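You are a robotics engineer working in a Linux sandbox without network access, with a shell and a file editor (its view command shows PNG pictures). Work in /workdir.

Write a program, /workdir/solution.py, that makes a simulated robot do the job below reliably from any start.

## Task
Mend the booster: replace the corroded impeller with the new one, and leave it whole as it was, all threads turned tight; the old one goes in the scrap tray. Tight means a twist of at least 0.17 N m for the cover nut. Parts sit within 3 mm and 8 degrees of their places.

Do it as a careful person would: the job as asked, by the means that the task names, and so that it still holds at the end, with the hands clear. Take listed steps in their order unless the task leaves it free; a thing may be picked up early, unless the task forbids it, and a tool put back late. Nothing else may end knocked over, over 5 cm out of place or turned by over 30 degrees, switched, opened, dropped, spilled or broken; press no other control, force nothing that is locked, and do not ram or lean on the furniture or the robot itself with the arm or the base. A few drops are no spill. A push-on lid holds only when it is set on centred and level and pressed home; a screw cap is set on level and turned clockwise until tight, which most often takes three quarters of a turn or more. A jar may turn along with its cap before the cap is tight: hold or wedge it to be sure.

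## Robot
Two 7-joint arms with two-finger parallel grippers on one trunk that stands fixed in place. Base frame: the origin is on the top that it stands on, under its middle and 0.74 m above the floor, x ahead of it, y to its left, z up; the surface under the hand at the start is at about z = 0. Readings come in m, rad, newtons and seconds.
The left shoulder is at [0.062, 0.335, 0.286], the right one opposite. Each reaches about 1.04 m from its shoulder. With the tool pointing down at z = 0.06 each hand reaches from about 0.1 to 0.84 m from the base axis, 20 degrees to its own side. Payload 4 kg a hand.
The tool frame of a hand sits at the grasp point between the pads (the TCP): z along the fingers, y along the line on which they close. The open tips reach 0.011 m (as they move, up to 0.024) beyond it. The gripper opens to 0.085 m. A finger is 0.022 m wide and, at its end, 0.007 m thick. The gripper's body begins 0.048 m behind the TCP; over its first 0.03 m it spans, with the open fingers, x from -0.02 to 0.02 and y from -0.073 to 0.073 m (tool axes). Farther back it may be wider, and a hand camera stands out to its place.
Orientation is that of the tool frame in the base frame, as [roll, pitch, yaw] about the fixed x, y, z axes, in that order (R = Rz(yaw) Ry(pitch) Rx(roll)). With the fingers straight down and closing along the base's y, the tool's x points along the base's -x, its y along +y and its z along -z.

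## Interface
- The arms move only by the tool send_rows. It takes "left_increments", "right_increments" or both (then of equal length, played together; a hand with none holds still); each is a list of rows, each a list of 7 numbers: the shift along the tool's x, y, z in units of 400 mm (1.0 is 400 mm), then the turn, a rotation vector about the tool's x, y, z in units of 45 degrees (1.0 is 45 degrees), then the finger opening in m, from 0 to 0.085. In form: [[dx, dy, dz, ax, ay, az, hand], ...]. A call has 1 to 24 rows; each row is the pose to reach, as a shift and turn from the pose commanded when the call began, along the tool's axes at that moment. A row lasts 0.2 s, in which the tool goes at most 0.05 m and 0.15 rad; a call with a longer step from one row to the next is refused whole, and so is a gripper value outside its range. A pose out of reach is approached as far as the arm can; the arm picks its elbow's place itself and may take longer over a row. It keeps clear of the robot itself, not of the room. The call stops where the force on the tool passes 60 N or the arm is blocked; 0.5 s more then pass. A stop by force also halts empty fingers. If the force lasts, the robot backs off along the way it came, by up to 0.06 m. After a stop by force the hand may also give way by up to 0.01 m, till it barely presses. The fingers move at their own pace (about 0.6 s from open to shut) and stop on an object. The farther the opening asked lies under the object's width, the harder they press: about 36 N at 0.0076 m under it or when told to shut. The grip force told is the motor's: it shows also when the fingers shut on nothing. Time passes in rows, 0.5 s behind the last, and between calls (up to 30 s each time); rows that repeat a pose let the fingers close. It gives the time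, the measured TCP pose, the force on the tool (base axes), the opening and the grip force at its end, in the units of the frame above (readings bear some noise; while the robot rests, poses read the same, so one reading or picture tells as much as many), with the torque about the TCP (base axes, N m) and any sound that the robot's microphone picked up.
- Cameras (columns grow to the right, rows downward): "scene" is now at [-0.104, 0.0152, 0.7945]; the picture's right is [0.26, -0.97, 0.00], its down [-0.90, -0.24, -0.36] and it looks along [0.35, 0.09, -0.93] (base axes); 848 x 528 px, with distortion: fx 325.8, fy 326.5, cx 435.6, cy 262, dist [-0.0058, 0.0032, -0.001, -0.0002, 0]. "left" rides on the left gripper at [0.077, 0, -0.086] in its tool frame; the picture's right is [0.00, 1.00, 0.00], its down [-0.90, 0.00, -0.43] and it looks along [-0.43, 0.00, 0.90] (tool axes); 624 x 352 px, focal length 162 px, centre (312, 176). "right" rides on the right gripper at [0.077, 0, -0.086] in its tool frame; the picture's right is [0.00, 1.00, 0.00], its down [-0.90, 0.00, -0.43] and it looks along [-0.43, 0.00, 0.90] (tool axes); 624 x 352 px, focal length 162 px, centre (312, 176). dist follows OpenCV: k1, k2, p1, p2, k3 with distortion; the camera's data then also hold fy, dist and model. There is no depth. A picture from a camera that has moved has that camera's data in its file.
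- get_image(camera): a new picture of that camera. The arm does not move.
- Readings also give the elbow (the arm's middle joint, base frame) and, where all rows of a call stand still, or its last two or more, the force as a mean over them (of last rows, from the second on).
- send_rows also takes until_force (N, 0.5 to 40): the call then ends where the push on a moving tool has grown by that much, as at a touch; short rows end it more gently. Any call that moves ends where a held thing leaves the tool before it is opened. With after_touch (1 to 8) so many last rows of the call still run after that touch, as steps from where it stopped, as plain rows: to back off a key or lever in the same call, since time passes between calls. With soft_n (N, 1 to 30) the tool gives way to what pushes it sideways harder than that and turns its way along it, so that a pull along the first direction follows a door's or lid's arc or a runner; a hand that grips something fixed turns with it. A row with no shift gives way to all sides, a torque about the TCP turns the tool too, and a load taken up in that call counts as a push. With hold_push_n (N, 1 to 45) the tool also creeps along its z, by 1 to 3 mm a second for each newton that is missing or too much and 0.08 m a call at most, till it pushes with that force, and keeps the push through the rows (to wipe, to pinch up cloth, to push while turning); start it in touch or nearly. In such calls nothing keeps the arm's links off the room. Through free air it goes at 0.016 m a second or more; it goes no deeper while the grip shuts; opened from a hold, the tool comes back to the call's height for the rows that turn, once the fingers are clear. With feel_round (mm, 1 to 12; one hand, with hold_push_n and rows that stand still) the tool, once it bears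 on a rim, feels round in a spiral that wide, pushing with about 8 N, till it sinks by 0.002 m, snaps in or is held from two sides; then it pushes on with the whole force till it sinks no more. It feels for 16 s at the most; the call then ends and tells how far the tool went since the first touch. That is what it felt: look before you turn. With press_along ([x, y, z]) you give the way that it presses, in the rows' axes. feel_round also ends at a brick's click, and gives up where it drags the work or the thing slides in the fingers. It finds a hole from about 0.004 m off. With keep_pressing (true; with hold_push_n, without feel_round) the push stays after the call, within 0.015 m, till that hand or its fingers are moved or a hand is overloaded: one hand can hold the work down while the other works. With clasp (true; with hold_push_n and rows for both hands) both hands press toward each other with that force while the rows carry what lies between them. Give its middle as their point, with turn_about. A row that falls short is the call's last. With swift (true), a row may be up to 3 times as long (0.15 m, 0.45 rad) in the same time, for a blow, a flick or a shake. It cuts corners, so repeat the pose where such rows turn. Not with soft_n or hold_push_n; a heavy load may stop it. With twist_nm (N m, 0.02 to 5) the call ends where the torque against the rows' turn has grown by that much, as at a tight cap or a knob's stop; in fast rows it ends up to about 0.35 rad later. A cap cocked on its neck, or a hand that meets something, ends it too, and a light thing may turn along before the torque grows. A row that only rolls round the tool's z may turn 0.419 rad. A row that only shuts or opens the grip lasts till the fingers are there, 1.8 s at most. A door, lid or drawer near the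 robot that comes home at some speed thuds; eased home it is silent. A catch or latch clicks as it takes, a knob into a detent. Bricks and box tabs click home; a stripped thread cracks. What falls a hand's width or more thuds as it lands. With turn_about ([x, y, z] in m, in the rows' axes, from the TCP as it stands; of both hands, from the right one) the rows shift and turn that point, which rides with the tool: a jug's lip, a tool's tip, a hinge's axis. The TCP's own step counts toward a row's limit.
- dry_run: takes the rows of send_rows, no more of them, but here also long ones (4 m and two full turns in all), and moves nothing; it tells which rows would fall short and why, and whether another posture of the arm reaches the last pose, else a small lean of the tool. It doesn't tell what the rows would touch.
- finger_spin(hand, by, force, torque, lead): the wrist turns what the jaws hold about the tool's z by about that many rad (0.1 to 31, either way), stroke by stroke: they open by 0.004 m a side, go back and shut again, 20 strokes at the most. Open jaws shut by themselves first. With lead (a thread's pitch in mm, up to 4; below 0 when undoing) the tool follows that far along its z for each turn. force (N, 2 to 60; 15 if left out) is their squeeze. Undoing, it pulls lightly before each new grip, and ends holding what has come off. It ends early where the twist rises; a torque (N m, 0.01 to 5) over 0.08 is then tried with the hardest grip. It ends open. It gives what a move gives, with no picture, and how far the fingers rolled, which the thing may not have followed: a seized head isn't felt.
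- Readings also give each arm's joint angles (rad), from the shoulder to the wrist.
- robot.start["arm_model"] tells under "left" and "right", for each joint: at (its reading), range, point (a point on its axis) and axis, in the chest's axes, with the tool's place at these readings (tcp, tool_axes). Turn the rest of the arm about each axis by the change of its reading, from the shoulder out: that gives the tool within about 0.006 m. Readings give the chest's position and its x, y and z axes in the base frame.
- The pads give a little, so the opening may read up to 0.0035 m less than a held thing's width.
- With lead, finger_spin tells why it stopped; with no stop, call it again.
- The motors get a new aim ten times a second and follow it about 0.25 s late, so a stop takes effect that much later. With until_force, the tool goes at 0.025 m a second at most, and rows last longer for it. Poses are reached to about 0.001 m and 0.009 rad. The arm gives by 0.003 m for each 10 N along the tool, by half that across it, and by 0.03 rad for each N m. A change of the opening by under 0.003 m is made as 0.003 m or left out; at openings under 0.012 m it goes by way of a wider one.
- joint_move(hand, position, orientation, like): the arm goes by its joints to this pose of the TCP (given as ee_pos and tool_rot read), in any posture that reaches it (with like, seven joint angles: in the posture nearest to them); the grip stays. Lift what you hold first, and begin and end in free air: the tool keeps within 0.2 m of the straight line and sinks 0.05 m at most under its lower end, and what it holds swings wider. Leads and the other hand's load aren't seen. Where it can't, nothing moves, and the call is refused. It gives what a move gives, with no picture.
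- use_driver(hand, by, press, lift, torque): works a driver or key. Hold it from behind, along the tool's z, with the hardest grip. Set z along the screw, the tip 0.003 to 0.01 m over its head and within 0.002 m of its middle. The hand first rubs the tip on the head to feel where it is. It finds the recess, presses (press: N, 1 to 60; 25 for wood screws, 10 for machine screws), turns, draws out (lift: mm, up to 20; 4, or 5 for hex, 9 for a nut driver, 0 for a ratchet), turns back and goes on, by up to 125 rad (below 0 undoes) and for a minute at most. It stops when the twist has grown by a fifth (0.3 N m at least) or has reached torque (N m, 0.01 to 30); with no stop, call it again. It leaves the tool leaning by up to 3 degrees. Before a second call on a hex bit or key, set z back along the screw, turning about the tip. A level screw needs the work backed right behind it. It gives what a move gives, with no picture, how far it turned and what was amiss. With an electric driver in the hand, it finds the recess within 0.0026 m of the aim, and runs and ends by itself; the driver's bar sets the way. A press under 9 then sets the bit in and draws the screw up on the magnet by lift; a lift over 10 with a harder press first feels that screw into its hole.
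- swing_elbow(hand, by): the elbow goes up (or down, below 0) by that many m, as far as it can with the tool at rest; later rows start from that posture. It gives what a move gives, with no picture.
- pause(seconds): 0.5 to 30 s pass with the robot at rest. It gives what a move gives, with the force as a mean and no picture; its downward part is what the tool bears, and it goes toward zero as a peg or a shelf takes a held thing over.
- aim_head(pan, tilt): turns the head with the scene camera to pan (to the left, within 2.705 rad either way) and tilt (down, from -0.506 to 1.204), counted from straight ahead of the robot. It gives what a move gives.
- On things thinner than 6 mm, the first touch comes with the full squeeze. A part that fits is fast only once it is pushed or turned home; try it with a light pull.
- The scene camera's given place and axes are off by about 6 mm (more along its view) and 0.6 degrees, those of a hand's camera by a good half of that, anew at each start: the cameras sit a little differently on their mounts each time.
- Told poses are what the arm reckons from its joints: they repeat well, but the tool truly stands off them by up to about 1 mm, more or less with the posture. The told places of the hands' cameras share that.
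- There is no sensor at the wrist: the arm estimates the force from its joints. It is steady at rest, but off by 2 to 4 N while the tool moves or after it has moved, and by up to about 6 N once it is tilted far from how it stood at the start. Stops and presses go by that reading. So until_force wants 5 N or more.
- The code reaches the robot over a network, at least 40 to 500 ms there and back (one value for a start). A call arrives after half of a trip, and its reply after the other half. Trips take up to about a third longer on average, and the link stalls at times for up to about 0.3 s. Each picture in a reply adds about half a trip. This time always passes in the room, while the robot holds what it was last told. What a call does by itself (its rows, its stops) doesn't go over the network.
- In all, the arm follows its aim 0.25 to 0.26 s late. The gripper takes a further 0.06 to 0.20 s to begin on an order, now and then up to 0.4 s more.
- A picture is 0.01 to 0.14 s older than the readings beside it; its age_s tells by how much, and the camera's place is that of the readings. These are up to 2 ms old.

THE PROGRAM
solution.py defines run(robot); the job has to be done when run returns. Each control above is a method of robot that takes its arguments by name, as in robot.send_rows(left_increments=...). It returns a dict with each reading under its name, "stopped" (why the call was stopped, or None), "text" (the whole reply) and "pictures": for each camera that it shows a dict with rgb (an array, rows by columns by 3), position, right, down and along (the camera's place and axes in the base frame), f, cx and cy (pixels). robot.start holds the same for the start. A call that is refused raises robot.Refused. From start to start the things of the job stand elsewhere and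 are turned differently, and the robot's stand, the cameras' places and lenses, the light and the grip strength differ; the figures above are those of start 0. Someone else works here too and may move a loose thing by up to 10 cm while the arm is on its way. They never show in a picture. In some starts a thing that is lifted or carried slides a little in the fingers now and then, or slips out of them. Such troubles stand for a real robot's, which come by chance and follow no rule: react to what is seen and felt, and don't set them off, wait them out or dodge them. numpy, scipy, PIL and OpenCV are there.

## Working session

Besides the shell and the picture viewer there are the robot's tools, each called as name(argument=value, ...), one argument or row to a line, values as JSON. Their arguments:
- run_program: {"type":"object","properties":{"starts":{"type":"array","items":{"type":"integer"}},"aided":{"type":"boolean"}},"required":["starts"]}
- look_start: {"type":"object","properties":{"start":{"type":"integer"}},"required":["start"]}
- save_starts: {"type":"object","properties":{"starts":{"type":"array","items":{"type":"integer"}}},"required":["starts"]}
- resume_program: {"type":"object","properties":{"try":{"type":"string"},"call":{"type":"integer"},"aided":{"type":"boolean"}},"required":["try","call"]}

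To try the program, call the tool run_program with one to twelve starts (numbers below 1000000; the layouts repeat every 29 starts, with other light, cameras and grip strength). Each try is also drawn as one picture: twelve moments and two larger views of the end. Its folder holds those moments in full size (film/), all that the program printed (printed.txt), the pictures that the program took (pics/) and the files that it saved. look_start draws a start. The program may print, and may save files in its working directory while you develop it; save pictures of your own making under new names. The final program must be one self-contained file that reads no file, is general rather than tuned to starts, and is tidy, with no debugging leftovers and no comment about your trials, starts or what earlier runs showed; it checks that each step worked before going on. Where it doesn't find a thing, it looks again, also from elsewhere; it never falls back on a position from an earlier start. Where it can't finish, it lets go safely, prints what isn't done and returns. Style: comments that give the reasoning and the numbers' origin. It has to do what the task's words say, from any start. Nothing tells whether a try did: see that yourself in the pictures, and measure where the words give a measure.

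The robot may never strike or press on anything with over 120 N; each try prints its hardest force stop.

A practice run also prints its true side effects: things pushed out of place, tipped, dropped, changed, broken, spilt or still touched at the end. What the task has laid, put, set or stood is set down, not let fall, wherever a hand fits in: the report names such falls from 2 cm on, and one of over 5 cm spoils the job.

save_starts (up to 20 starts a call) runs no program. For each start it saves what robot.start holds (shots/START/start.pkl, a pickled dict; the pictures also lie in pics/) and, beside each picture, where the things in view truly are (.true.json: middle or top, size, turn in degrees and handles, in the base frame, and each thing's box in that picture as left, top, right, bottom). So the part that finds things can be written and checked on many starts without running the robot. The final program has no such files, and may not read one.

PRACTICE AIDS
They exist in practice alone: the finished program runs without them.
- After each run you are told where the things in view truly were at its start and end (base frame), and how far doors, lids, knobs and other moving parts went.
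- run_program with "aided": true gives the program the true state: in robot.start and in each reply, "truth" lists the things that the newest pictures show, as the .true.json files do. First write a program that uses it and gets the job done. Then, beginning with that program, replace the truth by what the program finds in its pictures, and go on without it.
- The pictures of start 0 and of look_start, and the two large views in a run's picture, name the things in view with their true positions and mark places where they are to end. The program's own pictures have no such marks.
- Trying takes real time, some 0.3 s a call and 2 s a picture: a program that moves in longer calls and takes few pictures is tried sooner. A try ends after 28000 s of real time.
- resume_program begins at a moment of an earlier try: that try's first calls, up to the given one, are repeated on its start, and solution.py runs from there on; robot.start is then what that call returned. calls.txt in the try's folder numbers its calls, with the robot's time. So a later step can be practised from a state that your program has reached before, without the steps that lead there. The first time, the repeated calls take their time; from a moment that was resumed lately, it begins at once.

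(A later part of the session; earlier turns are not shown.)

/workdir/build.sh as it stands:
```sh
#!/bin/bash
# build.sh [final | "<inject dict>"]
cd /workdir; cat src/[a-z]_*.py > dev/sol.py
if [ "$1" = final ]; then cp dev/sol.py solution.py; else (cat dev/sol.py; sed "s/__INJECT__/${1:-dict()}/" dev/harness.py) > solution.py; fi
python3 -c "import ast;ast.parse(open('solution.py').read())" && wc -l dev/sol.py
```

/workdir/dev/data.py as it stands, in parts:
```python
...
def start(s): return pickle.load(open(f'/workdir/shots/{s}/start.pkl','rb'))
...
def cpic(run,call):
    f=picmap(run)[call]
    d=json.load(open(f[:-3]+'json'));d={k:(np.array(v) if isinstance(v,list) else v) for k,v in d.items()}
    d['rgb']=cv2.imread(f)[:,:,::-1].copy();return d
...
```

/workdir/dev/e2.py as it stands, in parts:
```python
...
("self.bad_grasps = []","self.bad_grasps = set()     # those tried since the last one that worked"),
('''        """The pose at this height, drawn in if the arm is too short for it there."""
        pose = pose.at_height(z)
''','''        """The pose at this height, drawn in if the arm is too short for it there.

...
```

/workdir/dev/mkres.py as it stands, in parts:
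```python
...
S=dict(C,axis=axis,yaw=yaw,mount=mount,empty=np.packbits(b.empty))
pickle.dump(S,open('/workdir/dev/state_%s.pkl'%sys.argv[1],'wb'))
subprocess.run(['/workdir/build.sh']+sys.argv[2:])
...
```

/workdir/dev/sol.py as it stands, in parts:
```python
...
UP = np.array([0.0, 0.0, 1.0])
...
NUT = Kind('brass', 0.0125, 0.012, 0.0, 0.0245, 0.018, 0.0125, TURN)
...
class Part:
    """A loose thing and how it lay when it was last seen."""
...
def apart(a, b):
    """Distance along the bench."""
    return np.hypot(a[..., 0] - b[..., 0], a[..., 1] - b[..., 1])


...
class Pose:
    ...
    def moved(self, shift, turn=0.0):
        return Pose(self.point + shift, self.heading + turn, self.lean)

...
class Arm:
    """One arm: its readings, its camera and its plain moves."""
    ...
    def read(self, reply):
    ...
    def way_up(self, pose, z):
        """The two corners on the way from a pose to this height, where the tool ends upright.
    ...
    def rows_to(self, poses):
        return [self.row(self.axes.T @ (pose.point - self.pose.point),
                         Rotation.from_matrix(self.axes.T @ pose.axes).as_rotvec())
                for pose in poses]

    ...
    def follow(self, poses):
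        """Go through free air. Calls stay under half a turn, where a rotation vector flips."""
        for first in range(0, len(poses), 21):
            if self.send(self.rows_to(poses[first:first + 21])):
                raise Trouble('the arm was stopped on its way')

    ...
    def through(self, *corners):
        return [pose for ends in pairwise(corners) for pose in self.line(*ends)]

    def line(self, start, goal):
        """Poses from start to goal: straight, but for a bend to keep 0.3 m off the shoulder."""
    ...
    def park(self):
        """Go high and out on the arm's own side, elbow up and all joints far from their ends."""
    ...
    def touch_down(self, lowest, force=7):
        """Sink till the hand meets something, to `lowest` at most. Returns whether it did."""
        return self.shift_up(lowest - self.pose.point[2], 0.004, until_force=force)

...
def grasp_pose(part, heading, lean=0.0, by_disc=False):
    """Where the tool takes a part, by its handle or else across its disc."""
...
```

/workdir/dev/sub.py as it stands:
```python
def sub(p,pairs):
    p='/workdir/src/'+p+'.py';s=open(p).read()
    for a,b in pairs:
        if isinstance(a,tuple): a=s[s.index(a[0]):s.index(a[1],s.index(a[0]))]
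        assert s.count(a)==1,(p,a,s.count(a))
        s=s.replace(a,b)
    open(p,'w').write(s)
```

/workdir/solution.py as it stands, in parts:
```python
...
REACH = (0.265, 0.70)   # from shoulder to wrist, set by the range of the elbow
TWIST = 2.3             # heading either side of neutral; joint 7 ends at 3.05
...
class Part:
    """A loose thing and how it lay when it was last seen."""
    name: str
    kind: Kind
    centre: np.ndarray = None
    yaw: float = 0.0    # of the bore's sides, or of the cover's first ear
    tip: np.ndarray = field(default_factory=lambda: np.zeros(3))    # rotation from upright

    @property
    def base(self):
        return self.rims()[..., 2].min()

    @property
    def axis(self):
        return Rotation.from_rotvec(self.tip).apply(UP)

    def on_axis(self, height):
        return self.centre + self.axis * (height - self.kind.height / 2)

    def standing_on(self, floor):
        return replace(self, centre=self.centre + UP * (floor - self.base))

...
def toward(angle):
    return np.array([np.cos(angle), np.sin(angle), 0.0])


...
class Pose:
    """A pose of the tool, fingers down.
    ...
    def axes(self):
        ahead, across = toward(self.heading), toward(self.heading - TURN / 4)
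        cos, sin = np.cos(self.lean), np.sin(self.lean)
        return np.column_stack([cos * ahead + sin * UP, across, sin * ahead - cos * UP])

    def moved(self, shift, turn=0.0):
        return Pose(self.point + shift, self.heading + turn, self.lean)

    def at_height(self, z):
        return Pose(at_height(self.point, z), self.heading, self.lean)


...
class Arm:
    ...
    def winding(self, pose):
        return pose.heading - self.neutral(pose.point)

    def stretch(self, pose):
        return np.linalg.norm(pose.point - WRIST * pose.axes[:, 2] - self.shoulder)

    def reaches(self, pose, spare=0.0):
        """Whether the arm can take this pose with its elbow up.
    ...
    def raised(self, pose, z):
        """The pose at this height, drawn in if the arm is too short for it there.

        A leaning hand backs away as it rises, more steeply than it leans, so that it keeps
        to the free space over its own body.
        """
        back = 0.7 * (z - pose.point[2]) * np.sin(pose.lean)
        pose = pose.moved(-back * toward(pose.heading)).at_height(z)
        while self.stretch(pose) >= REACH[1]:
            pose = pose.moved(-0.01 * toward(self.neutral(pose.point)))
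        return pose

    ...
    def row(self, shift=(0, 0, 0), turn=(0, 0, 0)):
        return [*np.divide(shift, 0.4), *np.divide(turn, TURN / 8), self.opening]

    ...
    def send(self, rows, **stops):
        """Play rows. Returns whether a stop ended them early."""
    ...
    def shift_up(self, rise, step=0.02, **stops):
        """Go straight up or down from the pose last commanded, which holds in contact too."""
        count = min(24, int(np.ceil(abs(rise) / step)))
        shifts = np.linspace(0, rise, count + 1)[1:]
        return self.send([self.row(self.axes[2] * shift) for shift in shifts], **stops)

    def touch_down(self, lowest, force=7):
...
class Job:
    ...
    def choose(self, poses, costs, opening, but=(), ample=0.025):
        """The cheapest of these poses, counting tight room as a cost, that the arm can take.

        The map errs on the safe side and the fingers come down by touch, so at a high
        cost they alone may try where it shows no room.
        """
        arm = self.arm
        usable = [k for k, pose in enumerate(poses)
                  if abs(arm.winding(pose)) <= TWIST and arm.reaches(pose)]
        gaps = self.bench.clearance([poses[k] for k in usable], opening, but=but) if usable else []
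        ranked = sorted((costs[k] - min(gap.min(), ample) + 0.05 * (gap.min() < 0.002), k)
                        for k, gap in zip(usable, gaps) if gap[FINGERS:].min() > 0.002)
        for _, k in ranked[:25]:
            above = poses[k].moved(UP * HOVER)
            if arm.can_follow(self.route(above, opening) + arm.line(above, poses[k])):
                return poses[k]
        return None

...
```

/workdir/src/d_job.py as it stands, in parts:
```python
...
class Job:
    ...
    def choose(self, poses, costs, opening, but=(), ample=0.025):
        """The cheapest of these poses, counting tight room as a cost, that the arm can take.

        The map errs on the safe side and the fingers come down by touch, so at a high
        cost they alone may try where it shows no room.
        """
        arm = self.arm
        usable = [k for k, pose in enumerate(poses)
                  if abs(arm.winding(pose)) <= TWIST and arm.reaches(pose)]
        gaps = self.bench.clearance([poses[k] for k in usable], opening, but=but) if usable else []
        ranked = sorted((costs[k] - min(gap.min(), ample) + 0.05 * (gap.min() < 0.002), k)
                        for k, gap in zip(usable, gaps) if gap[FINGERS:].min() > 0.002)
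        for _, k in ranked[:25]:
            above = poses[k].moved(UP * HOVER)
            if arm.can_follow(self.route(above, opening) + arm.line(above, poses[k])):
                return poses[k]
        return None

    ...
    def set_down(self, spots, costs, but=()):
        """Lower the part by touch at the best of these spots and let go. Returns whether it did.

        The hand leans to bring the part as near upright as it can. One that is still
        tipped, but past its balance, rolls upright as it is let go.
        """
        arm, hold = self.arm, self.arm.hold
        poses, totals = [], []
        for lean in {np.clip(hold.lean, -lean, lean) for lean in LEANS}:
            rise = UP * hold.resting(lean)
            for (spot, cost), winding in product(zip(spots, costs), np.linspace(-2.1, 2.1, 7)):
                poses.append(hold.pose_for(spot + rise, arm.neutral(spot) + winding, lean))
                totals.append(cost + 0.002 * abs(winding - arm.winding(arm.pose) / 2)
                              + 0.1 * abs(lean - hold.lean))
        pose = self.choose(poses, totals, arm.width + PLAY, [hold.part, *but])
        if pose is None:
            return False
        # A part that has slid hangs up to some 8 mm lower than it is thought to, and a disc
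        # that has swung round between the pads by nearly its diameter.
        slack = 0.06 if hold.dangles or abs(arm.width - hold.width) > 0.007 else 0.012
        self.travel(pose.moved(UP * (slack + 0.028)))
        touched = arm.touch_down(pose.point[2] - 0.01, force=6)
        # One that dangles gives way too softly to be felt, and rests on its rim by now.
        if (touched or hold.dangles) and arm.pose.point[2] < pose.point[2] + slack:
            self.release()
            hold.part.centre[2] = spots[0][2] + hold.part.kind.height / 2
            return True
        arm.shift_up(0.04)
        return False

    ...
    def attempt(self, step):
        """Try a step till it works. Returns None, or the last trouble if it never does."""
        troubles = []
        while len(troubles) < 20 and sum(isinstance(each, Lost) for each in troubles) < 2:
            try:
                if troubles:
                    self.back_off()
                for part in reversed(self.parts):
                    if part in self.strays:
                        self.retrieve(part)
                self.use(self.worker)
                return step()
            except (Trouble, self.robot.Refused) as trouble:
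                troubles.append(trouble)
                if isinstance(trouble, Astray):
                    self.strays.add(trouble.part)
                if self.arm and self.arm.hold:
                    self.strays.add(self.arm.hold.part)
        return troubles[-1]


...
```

resume_program(
  try="038_start209",
  call=619,
  aided=true,
)

```text
start 209: the program ran to its end; ended at 1576 s after 289 calls; force stops 0; side effects: none; picture: runs/046_start209/film.png
truly, at the start (base frame, m): new impeller middle [0.003, -0.126, 0.012], turned 123.0 degrees; pump cover middle [0.189, -0.08, 0.166], turned -90.0 degrees; cover nut middle [0.227, -0.127, 0.167], turned -90.0 degrees; cover nut middle [0.227, -0.033, 0.167], turned -90.0 degrees; cover nut middle [0.146, -0.08, 0.167], turned -90.0 degrees; booster scrap top [0.21, 0.12, 0.004], turned -90.0 degrees; leaflet middle [0.396, 0.036, 0.133], turned -94.0 degrees; thumb nut middle [0.346, -0.392, 0.008], turned -90.0 degrees; leaflet middle [0.781, 0.195, 0.133], turned 90.0 degrees; thumb nut middle [0.289, -0.392, 0.008], turned -90.0 degrees; thumb nut middle [0.232, -0.392, 0.008], turned -90.0 degrees; green slat middle [0.323, -0.535, 0.033], turned -90.0 degrees; thumb nut middle [0.175, -0.392, 0.008], turned -90.0 degrees; white slat middle [0.365, -0.535, 0.033], turned -90.0 degrees; white slat middle [0.281, -0.535, 0.033], turned -90.0 degrees; white slat middle [0.239, -0.535, 0.033], turned -90.0 degrees
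truly, at the end (base frame, m): new impeller middle [0.003, -0.126, 0.012], turned 123.0 degrees; pump cover middle [0.189, -0.08, 0.166], turned -90.0 degrees; cover nut middle [0.358, -0.301, 0.009], turned -140.0 degrees; cover nut middle [0.478, -0.261, 0.009], turned 131.0 degrees; cover nut middle [0.116, 0.321, 0.012], turned 100.0 degrees; booster scrap top [0.21, 0.12, 0.004], turned -90.0 degrees; scrap tray middle [0.21, 0.12, 0.014], turned -90.0 degrees; roof middle [0.085, 0.64, 0.041], turned 0.0 degrees; leaflet middle [0.396, 0.036, 0.133], turned -94.0 degrees; white slat middle [0.365, -0.535, 0.033], turned -90.0 degrees; beam frame middle [0.288, 0.695, 0.007], turned -90.0 degrees; green slat middle [0.323, -0.535, 0.033], turned -90.0 degrees; white slat middle [0.281, -0.535, 0.033], turned -90.0 degrees; thumb nut middle [0.346, -0.392, 0.008], turned -90.0 degrees; thumb nut middle [0.289, -0.392, 0.008], turned -90.0 degrees; white slat middle [0.239, -0.535, 0.033], turned -90.0 degrees
63 se was out of reach; 136 se was out of reach; 212 se was out of reach; 289 se was out of reach; take the third nut off a pose was out of reach
clock 1575.4
```

```bash
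cd /workdir && grep -B4 "!! " runs/046_start209/log.txt | grep -v " pic " | cut -c1-330 | sed 's/ F \[[^]]*\] Tz [-0-9.]*//'; grep fit_lie runs/046_start209/log.txt | cut -c1-200; ls runs/046_start209/film
```

```text
  60 1197.6   dry right hand would fall short: row 14, 15 (row 14: the arm would meet the robot's body; short by 0.026 m and 0.0 rad; no clear posture reaches the last pose from here; it does with the tool turned by [-
  61 1197.6  < plan_grasp (([0.123 0.319 0.032] h-0.39 l-0.50),0.025) 
  62 1206.0  go r 21 [0.1968 0.2643 0.3384] h-0.388 w 0.0452 0.0 q7 -1.822 el 0.5691  Q [0.94, 0.84, -0.74, 0.68, 0.17, 1.66, -1.82]
  63 1208.1  go r 7 [0.1326 0.3118 0.126 ] h-0.385 w 0.0452 0.1 q7 -1.782 el 0.4921  Q [0.92, 1.07, -0.76, 1.06, 0.17, 1.09, -1.78]
  63 1208.1  !! retrieve Trouble a pose was out of reach
--
 133 1315.1   dry left hand would fall short: row 17 (row 17: the arm would meet the robot's body; short by 0.056 m and 0.0 rad; another posture of the arm reaches the last pose)
 134 1315.1  < plan_grasp (([0.133 0.321 0.027] h-0.04 l-0.80),0.025) 
 135 1328.3  go l 21 [0.2246 0.3191 0.2687] h-0.031 w 0.0452 0.0 q7 0.014 el 0.6861  Q [-0.03, -0.32, -0.06, 2.23, -0.02, 1.22, 0.01]
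 136 1331.2  go l 11 [0.14   0.3212 0.1011] h-0.031 w 0.0452 0.0 q7 -0.049 el 0.6239  Q [0.01, 0.64, -0.06, 2.33, 0.01, 0.98, -0.05]
 136 1331.2  !! retrieve Trouble a pose was out of reach
--
 209 1439.2   dry left hand would fall short: row 19, 20 (row 19: the arm would meet the robot's body; short by 0.028 m and 0.035 rad; no clear posture reaches the last pose from here; it does with the tool turned by [
 210 1439.2  < plan_grasp (([0.133 0.325 0.027] h0.22 l-0.80),0.025) 
 211 1450.8  go l 21 [0.1978 0.3276 0.2286] h0.093 w 0.0452 0.1 q7 0.066 el 0.681  Q [-0.33, -0.35, -0.22, 2.38, -0.08, 1.1, 0.07]
 212 1453.7  go l 11 [0.1453 0.3277 0.1112] h0.231 w 0.0452 0.0 q7 -0.155 el 0.6299  Q [-0.32, 0.61, -0.21, 2.32, 0.03, 1.02, -0.16]
 212 1453.7  !! retrieve Trouble a pose was out of reach
--
 286 1560.0   dry left hand would fall short: row 17, 18 (row 17: the arm would meet the robot's body; short by 0.015 m and 0.0 rad; no clear posture reaches the last pose from here; it does with the tool turned by [0.
 287 1560.0  < plan_grasp (([0.134 0.323 0.027] h0.10 l-0.80),0.025) 
 288 1572.7  go l 21 [0.2038 0.3298 0.2291] h0.100 w 0.0452 0.0 q7 0.072 el 0.6821  Q [-0.35, -0.34, -0.23, 2.38, -0.08, 1.09, 0.07]
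 289 1575.4  go l 10 [0.1428 0.3237 0.1058] h0.103 w 0.0452 0.3 q7 -0.195 el 0.6249  Q [-0.25, 0.64, -0.26, 2.32, 0.08, 1.0, -0.2]
 289 1575.4  !! retrieve Trouble a pose was out of reach
  50 1176.3    fit_lie 4 (<third nut [0.1177 0.32   0.0111] 45.1 axis [-0.44  0.33  0.84]>,0.428) base 0.0000 TRUE d=[ 1.7 -1.  -0.9] yaw 100.0 tilt 90 6.0s
 132 1315.1    fit_lie 3 (<third nut [0.1165 0.3211 0.0131] 11.7 axis [0.95 0.22 0.24]>,0.833) base 0.0000 TRUE d=[0.5 0.1 1.1] yaw 100.0 tilt 90 5.2s
 208 1439.2    fit_lie 3 (<third nut [0.117  0.3211 0.0132] 7.3 axis [0.94 0.21 0.28]>,0.839) base 0.0000 TRUE d=[1.  0.1 1.2] yaw 100.0 tilt 90 3.5s
 285 1560.0    fit_lie 3 (<third nut [0.1172 0.3207 0.0132] -6.5 axis [0.88 0.33 0.33]>,0.776) base 0.0000 TRUE d=[ 1.2 -0.3  1.2] yaw 100.0 tilt 90 4.5s
00_1100s.png
01_1161s.png
02_1161s.png
03_1226s.png
04_1293s.png
05_1293s.png
06_1362s.png
07_1362s.png
08_1434s.png
09_1509s.png
10_1509s.png
11_1576s.png
```

```bash
cd /workdir && cat dev/sol.py > solution.py && cat >> solution.py <<'E'

def run(robot):
    np.set_printoptions(precision=3,suppress=True)
    robot.start['arm_model']={'left':{'point':[0,[0.062,0.335,0.0]]},'right':{'point':[0,[0.062,-0.335,0.0]]}}
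    nut=Part('n',NUT,np.array([0.116,0.321,0.012]),0,np.array([0,1.57,0]))
    for side,h,lean in (('left',-0.1,-0.8),('right',-0.39,-0.5),('right',2.55,0.8)):
        arm=Arm(robot,side);arm.read(robot.pause(seconds=0.5));arm.opening=0.045
        g=grasp_pose(nut,h,lean);g=g.moved(UP*0.016);print(side,g)
        try: arm.follow(arm.through(arm.pose,*arm.way_up(g.moved(UP*0.1),0.38)[::-1],g.moved(UP*0.1)))
        except Trouble as e: print(e)
        for dz in (0.06,0.06,0.03,0.0,0.0):
            r=robot.send_rows(**{side+'_increments':arm.rows_to(arm.line(arm.pose,g.moved(UP*dz))*1+[g.moved(UP*dz)]*2)});arm.read(r)
            print(dz,arm.pose.point,'%.2f'%arm.pose.lean,[l[:170] for l in r['text'].split('\n') if 'reach' in l])
        arm.park()
E
```

```text
(no output)
```

resume_program(
  try="038_start209",
  call=619,
  aided=true,
)

```text
start 209: the program ran to its end; ended at 1161 s after 31 calls; force stops 0; side effects: none; picture: runs/047_start209/film.png
truly, at the start (base frame, m): new impeller middle [0.003, -0.126, 0.012], turned 123.0 degrees; pump cover middle [0.189, -0.08, 0.166], turned -90.0 degrees; cover nut middle [0.227, -0.127, 0.167], turned -90.0 degrees; cover nut middle [0.227, -0.033, 0.167], turned -90.0 degrees; cover nut middle [0.146, -0.08, 0.167], turned -90.0 degrees; booster scrap top [0.21, 0.12, 0.004], turned -90.0 degrees; leaflet middle [0.396, 0.036, 0.133], turned -94.0 degrees; thumb nut middle [0.346, -0.392, 0.008], turned -90.0 degrees; leaflet middle [0.781, 0.195, 0.133], turned 90.0 degrees; thumb nut middle [0.289, -0.392, 0.008], turned -90.0 degrees; thumb nut middle [0.232, -0.392, 0.008], turned -90.0 degrees; green slat middle [0.323, -0.535, 0.033], turned -90.0 degrees; thumb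 nut middle [0.175, -0.392, 0.008], turned -90.0 degrees; white slat middle [0.365, -0.535, 0.033], turned -90.0 degrees; white slat middle [0.281, -0.535, 0.033], turned -90.0 degrees; white slat middle [0.239, -0.535, 0.033], turned -90.0 degrees
truly, at the end (base frame, m): new impeller middle [0.003, -0.126, 0.012], turned 123.0 degrees; pump cover middle [0.189, -0.08, 0.166], turned -90.0 degrees; cover nut middle [0.358, -0.301, 0.009], turned -140.0 degrees; cover nut middle [0.478, -0.261, 0.009], turned 131.0 degrees; cover nut middle [0.116, 0.321, 0.012], turned 100.0 degrees; booster scrap top [0.21, 0.12, 0.004], turned -90.0 degrees; white slat middle [0.365, -0.535, 0.033], turned -90.0 degrees; green slat middle [0.323, -0.535, 0.033], turned -90.0 degrees; white slat middle [0.281, -0.535, 0.033], turned -90.0 degrees; thumb nut middle [0.346, -0.392, 0.008], turned -90.0 degrees; thumb nut middle [0.289, -0.392, 0.008], turned -90.0 degrees; white slat middle [0.239, -0.535, 0.033], turned -90.0 degrees; thumb nut middle [0.232, -0.392, 0.008], turned -90.0 degrees; slat board middle [0.26, -0.535, 0.009], turned -90.0 degrees
the robot's body; short by 0.021 m and 0.017 rad)"]
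0.03 [0.138 0.319 0.121] -0.81 ["left hand out of reach, approached as far as the arm can: row 1 (row 1: the arm would meet the robot's body; short by 0.023 m and 0.0 rad)"]
0.0 [0.139 0.319 0.121] -0.81 ["left hand out of reach, approached as far as the arm can: row 1 (row 1: the arm would meet the robot's body; short by 0.039 m and 0.0 rad)"]
0.0 [0.138 0.319 0.121] -0.81 ["left hand out of reach, approached as far as the arm can: row 1 (row 1: the arm would meet the robot's body; short by 0.039 m and 0.0 rad)"]
right Pose(point=array([0.13 , 0.318, 0.044]), heading=-0.39, lean=-0.5)
a pose was out of reach
0.06 [0.134 0.313 0.154] -0.50 ["right hand out of reach, approached as far as the arm can: row 1 (row 1: the arm would meet the robot's body; short by 0.024 m and 0.0 rad)"]
0.06 [0.134 0.314 0.154] -0.50 ["right hand out of reach, approached as far as the arm can: row 1 (row 1: the arm would meet the robot's body; short by 0.025 m and 0.0 rad)"]
0.03 [0.134 0.314 0.154] -0.50 ["right hand out of reach, approached as far as the arm can: row 1 (row 1: the arm would meet the robot's body; short by 0.04 m and 0.0 rad)"]
0.0 [0.134 0.313 0.152] -0.50 ["right hand out of reach, approached as far as the arm can: row 1 (row 1: the arm would meet the robot's body; short by 0.035 m and 0.0 rad)"]
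0.0 [0.134 0.313 0.152] -0.50 ["right hand out of reach, approached as far as the arm can: row 1 (row 1: the arm would meet the robot's body; short by 0.036 m and 0.0 rad)"]
right Pose(point=array([0.132, 0.314, 0.043]), heading=2.55, lean=0.8)
a pose was out of reach
0.06 [0.142 0.31  0.163] 0.80 ["right hand out of reach, approached as far as the arm can: row 1 (row 1: the arm would meet the robot's body; short by 0.029 m and 0.0 rad)"]
0.06 [0.142 0.31  0.163] 0.80 ["right hand out of reach, approached as far as the arm can: row 1 (row 1: the arm would meet the robot's body; short by 0.03 m and 0.0 rad)"]
0.03 [0.142 0.31  0.163] 0.80 ["right hand out of reach, approached as far as the arm can: row 1 (row 1: the arm would meet the robot's body; short by 0.03 m and 0.0 rad)"]
0.0 [0.142 0.31  0.163] 0.80 ["right hand out of reach, approached as far as the arm can: row 1 (row 1: the arm would meet the robot's body; short by 0.04 m and 0.0 rad)"]
0.0 [0.142 0.31  0.163] 0.80 ["right hand out of reach, approached as far as the arm can: row 1 (row 1: the arm would meet the robot's body; short by 0.04 m and 0.0 rad)"]
```

```bash
cd /workdir && cat > dev/e3.py <<'E'
import sys,re;sys.path.insert(0,'/workdir/dev')
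from sub import sub
sub('a_head',[
("""    def moved(self, shift, turn=0.0):""",'''    @property
    def up(self):
        """Up, and back if the hand leans, but more steeply: the space over its body is free."""
        return UP - 0.7 * np.sin(self.lean) * toward(self.heading)

    def moved(self, shift, turn=0.0):'''),
("""    def at_height(self, z):
        return Pose(at_height(self.point, z), self.heading, self.lean)
""","""    def lifted(self, rise):
        return self.moved(self.up * rise)

    def at_height(self, z):
        return self.lifted(z - self.point[2])
"""),
])
sub('c_arm',[
(('        """The pose at this height, drawn in','        while self.stretch(pose) >= REACH[1]'),
'''        """The pose at this height, drawn in if the arm is too short for it there."""
        pose = pose.at_height(z)
'''),
('"""Go straight up or down from the pose last commanded, which holds in contact too."""','"""Go up or down from the pose last commanded, which holds in contact too."""'),
("""        shifts = np.linspace(0, rise, count + 1)[1:]
        return self.send([self.row(self.axes[2] * shift) for shift in shifts], **stops)
""","""        shifts = np.linspace(0, rise * self.pose.up @ self.axes, count + 1)[1:]
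        return self.send([self.row(shift) for shift in shifts], **stops)
"""),
])
p='/workdir/src/d_job.py';s=open(p).read()
for m in re.findall(r'.*\.moved\(UP \* .*',s): print(m)
s=s.replace(".moved(UP * (slack + 0.028))",".lifted(slack + 0.028)").replace(".moved(UP * ",".lifted(")
open(p,'w').write(s)
E
python3 dev/e3.py && grep -n "lifted" src/d_job.py | cut -c1-130 && grep -n "turn=0.0\|\.moved(.*,.*)" src/*.py; ./build.sh && cd dev && python3 mkres.py 209 && sed -i 's/len(troubles) < 20/len(troubles) < 3/' ../solution.py
```

```text
            above = poses[k].moved(UP * HOVER)
            self.travel(grasp.moved(UP * HOVER), width + PLAY + 0.01)
            self.travel(grasp.moved(UP * HOVER), width + PLAY + 0.006)
        self.travel(pose.moved(UP * (slack + 0.028)))
        self.travel(grasp.moved(UP * 0.035), NUT.width + PLAY)
        arm.settle(grasp.moved(UP * 0.02))
            arm.settle(pose.moved(UP * 0.008))
            self.travel(grasp_pose(seat, last).moved(UP * 0.035), NUT.width + PLAY)
        arm.settle(grasp_pose(seat, last).moved(UP * max(THREAD_TURNS - turns, 0) * PITCH))
        self.travel(grasp_pose(seat, heading).moved(UP * 0.035), part.kind.width + PLAY)
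            arm.settle(pose.moved(UP * 0.021))
273:            above = poses[k].lifted(HOVER)
348:            self.travel(grasp.lifted(HOVER), width + PLAY + 0.01)
393:            self.travel(grasp.lifted(HOVER), width + PLAY + 0.006)
497:        self.travel(pose.lifted(slack + 0.028))
569:        self.travel(grasp.lifted(0.035), NUT.width + PLAY)
570:        arm.settle(grasp.lifted(0.02))
595:            arm.settle(pose.lifted(0.008))
628:            self.travel(grasp_pose(seat, last).lifted(0.035), NUT.width + PLAY)
634:        arm.settle(grasp_pose(seat, last).lifted(max(THREAD_TURNS - turns, 0) * PITCH))
656:        self.travel(grasp_pose(seat, heading).lifted(0.035), part.kind.width + PLAY)
718:            arm.settle(pose.lifted(0.021))
src/a_head.py:207:    def moved(self, shift, turn=0.0):
src/d_job.py:132:            poses.append(pose.moved(-pose.axes @ (ahead, 0, distance + more)))
src/d_job.py:317:                    poses.append(pose.moved(-(PAD_SPOT + 0.001) * pose.axes[:, 2]))
1640 dev/sol.py
1640 dev/sol.py
```

resume_program(
  try="038_start209",
  call=619,
  aided=true,
)

```text
start 209: the program ran to its end; ended at 1408 s after 175 calls; force stops 0; side effects: none; picture: runs/048_start209/film.png
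truly, at the start (base frame, m): new impeller middle [0.003, -0.126, 0.012], turned 123.0 degrees; pump cover middle [0.189, -0.08, 0.166], turned -90.0 degrees; cover nut middle [0.227, -0.127, 0.167], turned -90.0 degrees; cover nut middle [0.227, -0.033, 0.167], turned -90.0 degrees; cover nut middle [0.146, -0.08, 0.167], turned -90.0 degrees; booster scrap top [0.21, 0.12, 0.004], turned -90.0 degrees; leaflet middle [0.396, 0.036, 0.133], turned -94.0 degrees; thumb nut middle [0.346, -0.392, 0.008], turned -90.0 degrees; leaflet middle [0.781, 0.195, 0.133], turned 90.0 degrees; thumb nut middle [0.289, -0.392, 0.008], turned -90.0 degrees; thumb nut middle [0.232, -0.392, 0.008], turned -90.0 degrees; green slat middle [0.323, -0.535, 0.033], turned -90.0 degrees; thumb nut middle [0.175, -0.392, 0.008], turned -90.0 degrees; white slat middle [0.365, -0.535, 0.033], turned -90.0 degrees; white slat middle [0.281, -0.535, 0.033], turned -90.0 degrees; white slat middle [0.239, -0.535, 0.033], turned -90.0 degrees
truly, at the end (base frame, m): new impeller middle [0.003, -0.126, 0.012], turned 123.0 degrees; pump cover middle [0.189, -0.08, 0.166], turned -90.0 degrees; cover nut middle [0.478, -0.261, 0.009], turned 131.0 degrees; cover nut middle [0.116, 0.321, 0.012], turned 100.0 degrees; booster scrap top [0.21, 0.12, 0.004], turned -90.0 degrees; scrap tray middle [0.21, 0.12, 0.014], turned -90.0 degrees; roof middle [0.085, 0.64, 0.041], turned 0.0 degrees; leaflet middle [0.396, 0.036, 0.133], turned -94.0 degrees; beam frame middle [0.288, 0.695, 0.007], turned -90.0 degrees
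63 se was out of reach; 118 se was out of reach; 175 se was out of reach; take the third nut off a pose was out of reach
clock 1407.6
```

```bash
cd /workdir && grep -B3 "!! " runs/048_start209/log.txt | grep -v " pic " | cut -c1-330 | sed 's/ F \[[^]]*\] Tz [-0-9.]*//'; grep "< plan_grasp" runs/048_start209/log.txt
```

```text
  61 1199.0  > grip <third nut [0.1186 0.3204 0.0137] 38.2 axis [-0.98 -0.08 -0.18]> ([0.124 0.319 0.029] h-0.18 l-0.50) 0.025
  62 1200.3   go r 1 [0.1435 0.3146 0.0894] h-0.179 w 0.0452 0.0 q7 -1.578 el 0.4431  Q [0.96, 1.2, -0.78, 0.87, 0.23, 1.25, -1.58]
  63 1203.2   go r 16 [0.1319 0.3166 0.0529] h-0.179 w 0.0452 0.1 q7 -1.573 el 0.426 {'until_force': 10} Q [0.97, 1.24, -0.76, 0.91, 0.23, 1.18, -1.57]
  63 1203.2   !! grip Trouble a pose was out of reach
--
 116 1299.8   go r 1 [0.1429 0.3168 0.0885] h-0.139 w 0.0452 0.0 q7 -1.262 el 0.476  Q [1.15, 1.11, -0.17, 0.86, -0.35, 1.3, -1.26]
 117 1300.8   go r 1 [0.1435 0.3156 0.0883] h-0.140 w 0.0452 0.1 q7 -1.269 el 0.474  Q [1.16, 1.11, -0.17, 0.85, -0.35, 1.31, -1.27]
 118 1303.3   go r 15 [0.1328 0.3164 0.0567] h-0.139 w 0.0452 0.0 q7 -1.253 el 0.462 {'until_force': 10} Q [1.17, 1.14, -0.17, 0.88, -0.35, 1.24, -1.25]
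 118 1303.3   !! grip Trouble a pose was out of reach
--
 173 1403.0   go r 1 [0.1453 0.3121 0.0921] h-0.196 w 0.0452 0.0 q7 -1.292 el 0.487  Q [1.14, 1.07, -0.16, 0.92, -0.37, 1.26, -1.29]
 174 1404.7   go r 1 [0.1452 0.3132 0.0911] h-0.185 w 0.0452 0.1 q7 -1.288 el 0.487  Q [1.15, 1.08, -0.16, 0.91, -0.36, 1.26, -1.29]
 175 1407.6   go r 15 [0.1318 0.3156 0.0509] h-0.187 w 0.0452 0.1 q7 -1.269 el 0.469 {'until_force': 10} Q [1.17, 1.12, -0.17, 0.95, -0.37, 1.18, -1.27]
 175 1407.6   !! grip Trouble a pose was out of reach
  59 1188.5  < plan_grasp (([0.124 0.319 0.029] h-0.18 l-0.50),0.025) 
 112 1286.7  < plan_grasp (([0.124 0.319 0.029] h-0.14 l-0.50),0.025) 
 170 1390.6  < plan_grasp (([0.126 0.317 0.032] h-0.19 l-0.50),0.025) 
```

```bash
cd /workdir && cat dev/sol.py > solution.py && cat >> solution.py <<'E'

def run(robot):
    np.set_printoptions(precision=3,suppress=True)
    robot.start['arm_model']={'left':{'point':[0,[0.062,0.335,0.0]]},'right':{'point':[0,[0.062,-0.335,0.0]]}}
    nut=Part('n',NUT,np.array([0.116,0.321,0.012]),0,np.array([0,1.57,0]))
    for side,h,lean in (('left',-0.1,-0.8),('right',2.6,0.8),('right',2.6,1.05)):
        arm=Arm(robot,side);arm.read(robot.pause(seconds=0.5));arm.opening=0.045
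        g=grasp_pose(nut,h,lean).moved(UP*0.004*(side=='left'));print(side,g.point,'r %.3f'%apart(g.point,np.array([.062,.335])))
        try:
            arm.follow(arm.through(arm.pose,*arm.way_up(g.lifted(0.06),0.38)[::-1],g.lifted(0.06)))
            arm.touch_down(g.point[2],10)
        except Trouble as e: print(e)
        print(arm.pose.point,'%.2f'%arm.pose.lean,'r %.3f'%apart(arm.pose.point,np.array([.062,.335])),arm.force)
        robot.get_image(camera=side)
        arm.park()
E
```

```text
(no output)
```

resume_program(
  try="038_start209",
  call=619,
)

```text
start 209: the program ran to its end; ended at 1151 s after 19 calls; force stops 0; side effects: none; picture: runs/049_start209/film.png
truly, at the start (base frame, m): new impeller middle [0.003, -0.126, 0.012], turned 123.0 degrees; pump cover middle [0.189, -0.08, 0.166], turned -90.0 degrees; cover nut middle [0.227, -0.127, 0.167], turned -90.0 degrees; cover nut middle [0.227, -0.033, 0.167], turned -90.0 degrees; cover nut middle [0.146, -0.08, 0.167], turned -90.0 degrees; booster scrap top [0.21, 0.12, 0.004], turned -90.0 degrees; leaflet middle [0.396, 0.036, 0.133], turned -94.0 degrees; thumb nut middle [0.346, -0.392, 0.008], turned -90.0 degrees; leaflet middle [0.781, 0.195, 0.133], turned 90.0 degrees; thumb nut middle [0.289, -0.392, 0.008], turned -90.0 degrees; thumb nut middle [0.232, -0.392, 0.008], turned -90.0 degrees; green slat middle [0.323, -0.535, 0.033], turned -90.0 degrees; thumb nut middle [0.175, -0.392, 0.008], turned -90.0 degrees; white slat middle [0.365, -0.535, 0.033], turned -90.0 degrees; white slat middle [0.281, -0.535, 0.033], turned -90.0 degrees; white slat middle [0.239, -0.535, 0.033], turned -90.0 degrees
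truly, at the end (base frame, m): new impeller middle [0.003, -0.126, 0.012], turned 123.0 degrees; pump cover middle [0.189, -0.08, 0.166], turned -90.0 degrees; cover nut middle [0.358, -0.301, 0.009], turned -140.0 degrees; cover nut middle [0.478, -0.261, 0.009], turned 131.0 degrees; cover nut middle [0.116, 0.321, 0.012], turned 100.0 degrees; booster scrap top [0.21, 0.12, 0.004], turned -90.0 degrees; scrap tray middle [0.21, 0.12, 0.014], turned -90.0 degrees; roof middle [0.085, 0.64, 0.041], turned 0.0 degrees; leaflet middle [0.396, 0.036, 0.133], turned -94.0 degrees; beam frame middle [0.288, 0.695, 0.007], turned -90.0 degrees; white slat middle [0.365, -0.535, 0.033], turned -90.0 degrees; green slat middle [0.323, -0.535, 0.033], turned -90.0 degrees; white slat middle [0.281, -0.535, 0.033], turned -90.0 degrees; thumb nut middle [0.346, -0.392, 0.008], turned -90.0 degrees; thumb nut middle [0.289, -0.392, 0.008], turned -90.0 degrees; white slat middle [0.239, -0.535, 0.033], turned -90.0 degrees
left [0.134 0.32  0.031] r 0.074
[0.132 0.321 0.03 ] -0.81 r 0.072 [2.  0.3 2.8]
right [0.132 0.314 0.027] r 0.073
a pose was out of reach
[0.21  0.267 0.209] 0.80 r 0.163 [-4.4  0.2 -1.1]
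right [0.133 0.313 0.024] r 0.075
a pose was out of reach
[0.264 0.235 0.272] 1.05 r 0.225 [-3.9  0.8 -1.3]
```

```bash
cd /workdir && cat > dev/e4.py <<'E'
import sys,re;sys.path.insert(0,'/workdir/dev')
from sub import sub
sub('a_head',[("""    def moved(self, shift, turn=0.0):
        return Pose(self.point + shift, self.heading + turn, self.lean)""","""    def moved(self, shift):
        return replace(self, point=self.point + shift)""")])
sub('d_job',[
("""        usable = [k for k, pose in enumerate(poses)
                  if abs(arm.winding(pose)) <= TWIST and arm.reaches(pose)]
""","""        # The robot keeps the TCP 0.07 m off the axes of its arms' feet; a dry run lets it nearer.
        usable = [k for k, pose in enumerate(poses)
                  if abs(arm.winding(pose)) <= TWIST and arm.reaches(pose)
                  and all(apart(pose.point, each.shoulder) > 0.07 for each in self.arms)]
"""),
])
E
python3 dev/e4.py; ./build.sh && cd dev && python3 mkres.py 209 && sed -i 's/len(troubles) < 20/len(troubles) < 4/' ../solution.py
```

```text
1642 dev/sol.py
1642 dev/sol.py
```

resume_program(
  try="038_start209",
  call=619,
  aided=true,
)

```text
start 209: the program ran to its end; ended at 1423 s after 188 calls; force stops 0; side effects: none; picture: runs/050_start209/film.png
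truly, at the start (base frame, m): new impeller middle [0.003, -0.126, 0.012], turned 123.0 degrees; pump cover middle [0.189, -0.08, 0.166], turned -90.0 degrees; cover nut middle [0.227, -0.127, 0.167], turned -90.0 degrees; cover nut middle [0.227, -0.033, 0.167], turned -90.0 degrees; cover nut middle [0.146, -0.08, 0.167], turned -90.0 degrees; booster scrap top [0.21, 0.12, 0.004], turned -90.0 degrees; leaflet middle [0.396, 0.036, 0.133], turned -94.0 degrees; thumb nut middle [0.346, -0.392, 0.008], turned -90.0 degrees; leaflet middle [0.781, 0.195, 0.133], turned 90.0 degrees; thumb nut middle [0.289, -0.392, 0.008], turned -90.0 degrees; thumb nut middle [0.232, -0.392, 0.008], turned -90.0 degrees; green slat middle [0.323, -0.535, 0.033], turned -90.0 degrees; thumb nut middle [0.175, -0.392, 0.008], turned -90.0 degrees; white slat middle [0.365, -0.535, 0.033], turned -90.0 degrees; white slat middle [0.281, -0.535, 0.033], turned -90.0 degrees; white slat middle [0.239, -0.535, 0.033], turned -90.0 degrees
truly, at the end (base frame, m): new impeller middle [0.003, -0.126, 0.012], turned 123.0 degrees; pump cover middle [0.189, -0.08, 0.166], turned -90.0 degrees; cover nut middle [0.358, -0.301, 0.009], turned -140.0 degrees; cover nut middle [0.478, -0.261, 0.009], turned 131.0 degrees; cover nut middle [0.436, -0.318, 0.009], turned -51.0 degrees; booster scrap top [0.21, 0.12, 0.004], turned -90.0 degrees; thumb nut middle [0.346, -0.392, 0.008], turned -90.0 degrees; thumb nut middle [0.289, -0.392, 0.008], turned -90.0 degrees; white slat middle [0.365, -0.535, 0.033], turned -90.0 degrees; thumb nut middle [0.232, -0.392, 0.008], turned -90.0 degrees; green slat middle [0.323, -0.535, 0.033], turned -90.0 degrees; white slat middle [0.281, -0.535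, 0.033], turned -90.0 degrees; thumb nut middle [0.175, -0.392, 0.008], turned -90.0 degrees; slat board middle [0.26, -0.535, 0.009], turned -90.0 degrees; white slat middle [0.239, -0.535, 0.033], turned -90.0 degrees; green slat middle [0.197, -0.535, 0.033], turned -90.0 degrees
93 se was out of reach; take the third nut off None
clock 1417.9
```

```bash
cd /workdir && grep "fit_lie\|!! \|< plan_grasp\|< search" runs/033_start118/log.txt | tail -14 | cut -c1-170; grep -n "fit_lie" runs/033_start118/log.txt | tail -1; cd dev; python3 - <<'E'
from lie import *
E=pickle.load(open('/workdir/runs/033_start118/lie.pkl','rb'))
ims=[]
for e in E[-4:]:
    row=[cv2.resize(cpic('033_start118',c)['rgb'][30:265,104:520,::-1],None,fx=0.8,fy=0.8) for c in e['calls']]
    row+=[np.zeros_like(row[0])]*(4-len(row));ims.append(np.hstack(row));print(e['n'],e['part']['centre'])
cv2.imwrite('/workdir/v/a.png',np.vstack(ims))
E
```

```text
 218  427.8    fit_lie 4 (<second nut [0.4544 0.0133 0.0122] 71.2 axis [-0.18 -0.98  0.  ]>,-0.270) base 0.0000 TRUE d=[-3.6  6.3  0.2] yaw -20.0 tilt 180 2.7s
 238  458.6  < search False 
 270  503.2    fit_lie 4 (<second nut [0.46   0.0045 0.0123] 38.0 axis [-0.36  0.93 -0.  ]>,-0.128) base 0.0000 TRUE d=[ 2.  -2.5  0.3] yaw -20.0 tilt 180 2.3s
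 295  541.2    fit_lie 4 (<second nut [0.4069 0.0251 0.0536] 95.7 axis [0. 0. 1.]>,-0.030) base 0.0446 TRUE d=[-51.1  18.1  41.6] yaw -20.0 tilt 180 5.2s
 304  559.0  < search False 
 304  559.0  !! retrieve Lost the second nut is lost or out of reach
 340  607.4    fit_lie 4 (<second nut [0.4576 0.0033 0.0123] 63.5 axis [ 0.94  0.33 -0.01]>,-0.362) base 0.0000 TRUE d=[-0.4 -3.7  0.3] yaw -20.0 tilt 180 3.8s
 362  643.7    fit_lie 4 (<second nut [0.4552 0.0086 0.011 ] -33.3 axis [-0.16  0.06 -0.98]>,0.042) base 0.0000 TRUE d=[-2.8  1.6 -1. ] yaw -20.0 tilt 180 3.6s
 396  693.0    fit_lie 4 (<second nut [0.4543 0.0061 0.0122] 54.3 axis [ 0.15  0.99 -0.  ]>,-0.240) base 0.0000 TRUE d=[-3.7 -0.9  0.2] yaw -20.0 tilt 180 4.1s
 416  726.6  < search False 
 448  771.5    fit_lie 4 (<second nut [0.46   0.0056 0.0122] 70.9 axis [-0.79  0.61  0.01]>,-0.131) base 0.0000 TRUE d=[ 2.  -1.4  0.2] yaw -20.0 tilt 180 3.8s
 473  811.7    fit_lie 4 (<second nut [ 0.4133 -0.1197  0.086 ] 147.4 axis [ 0. -0.  1.]>,-0.030) base 0.0770 TRUE d=[23.3  9.3 77. ] yaw -61.0 tilt 0 2.2s
 482  826.2  < search False 
 482  826.2  !! retrieve Lost the second nut is lost or out of reach
411: 473  811.7    fit_lie 4 (<second nut [ 0.4133 -0.1197  0.086 ] 147.4 axis [ 0. -0.  1.]>,-0.030) base 0.0770 TRUE d=[23.3  9.3 77. ] yaw -61.0 tilt 0 2.2s
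362 [ 0.478 -0.018  0.069]
396 [ 0.45  -0.01   0.069]
448 [0.458 0.01  0.009]
473 [ 0.462 -0.006  0.069]
```

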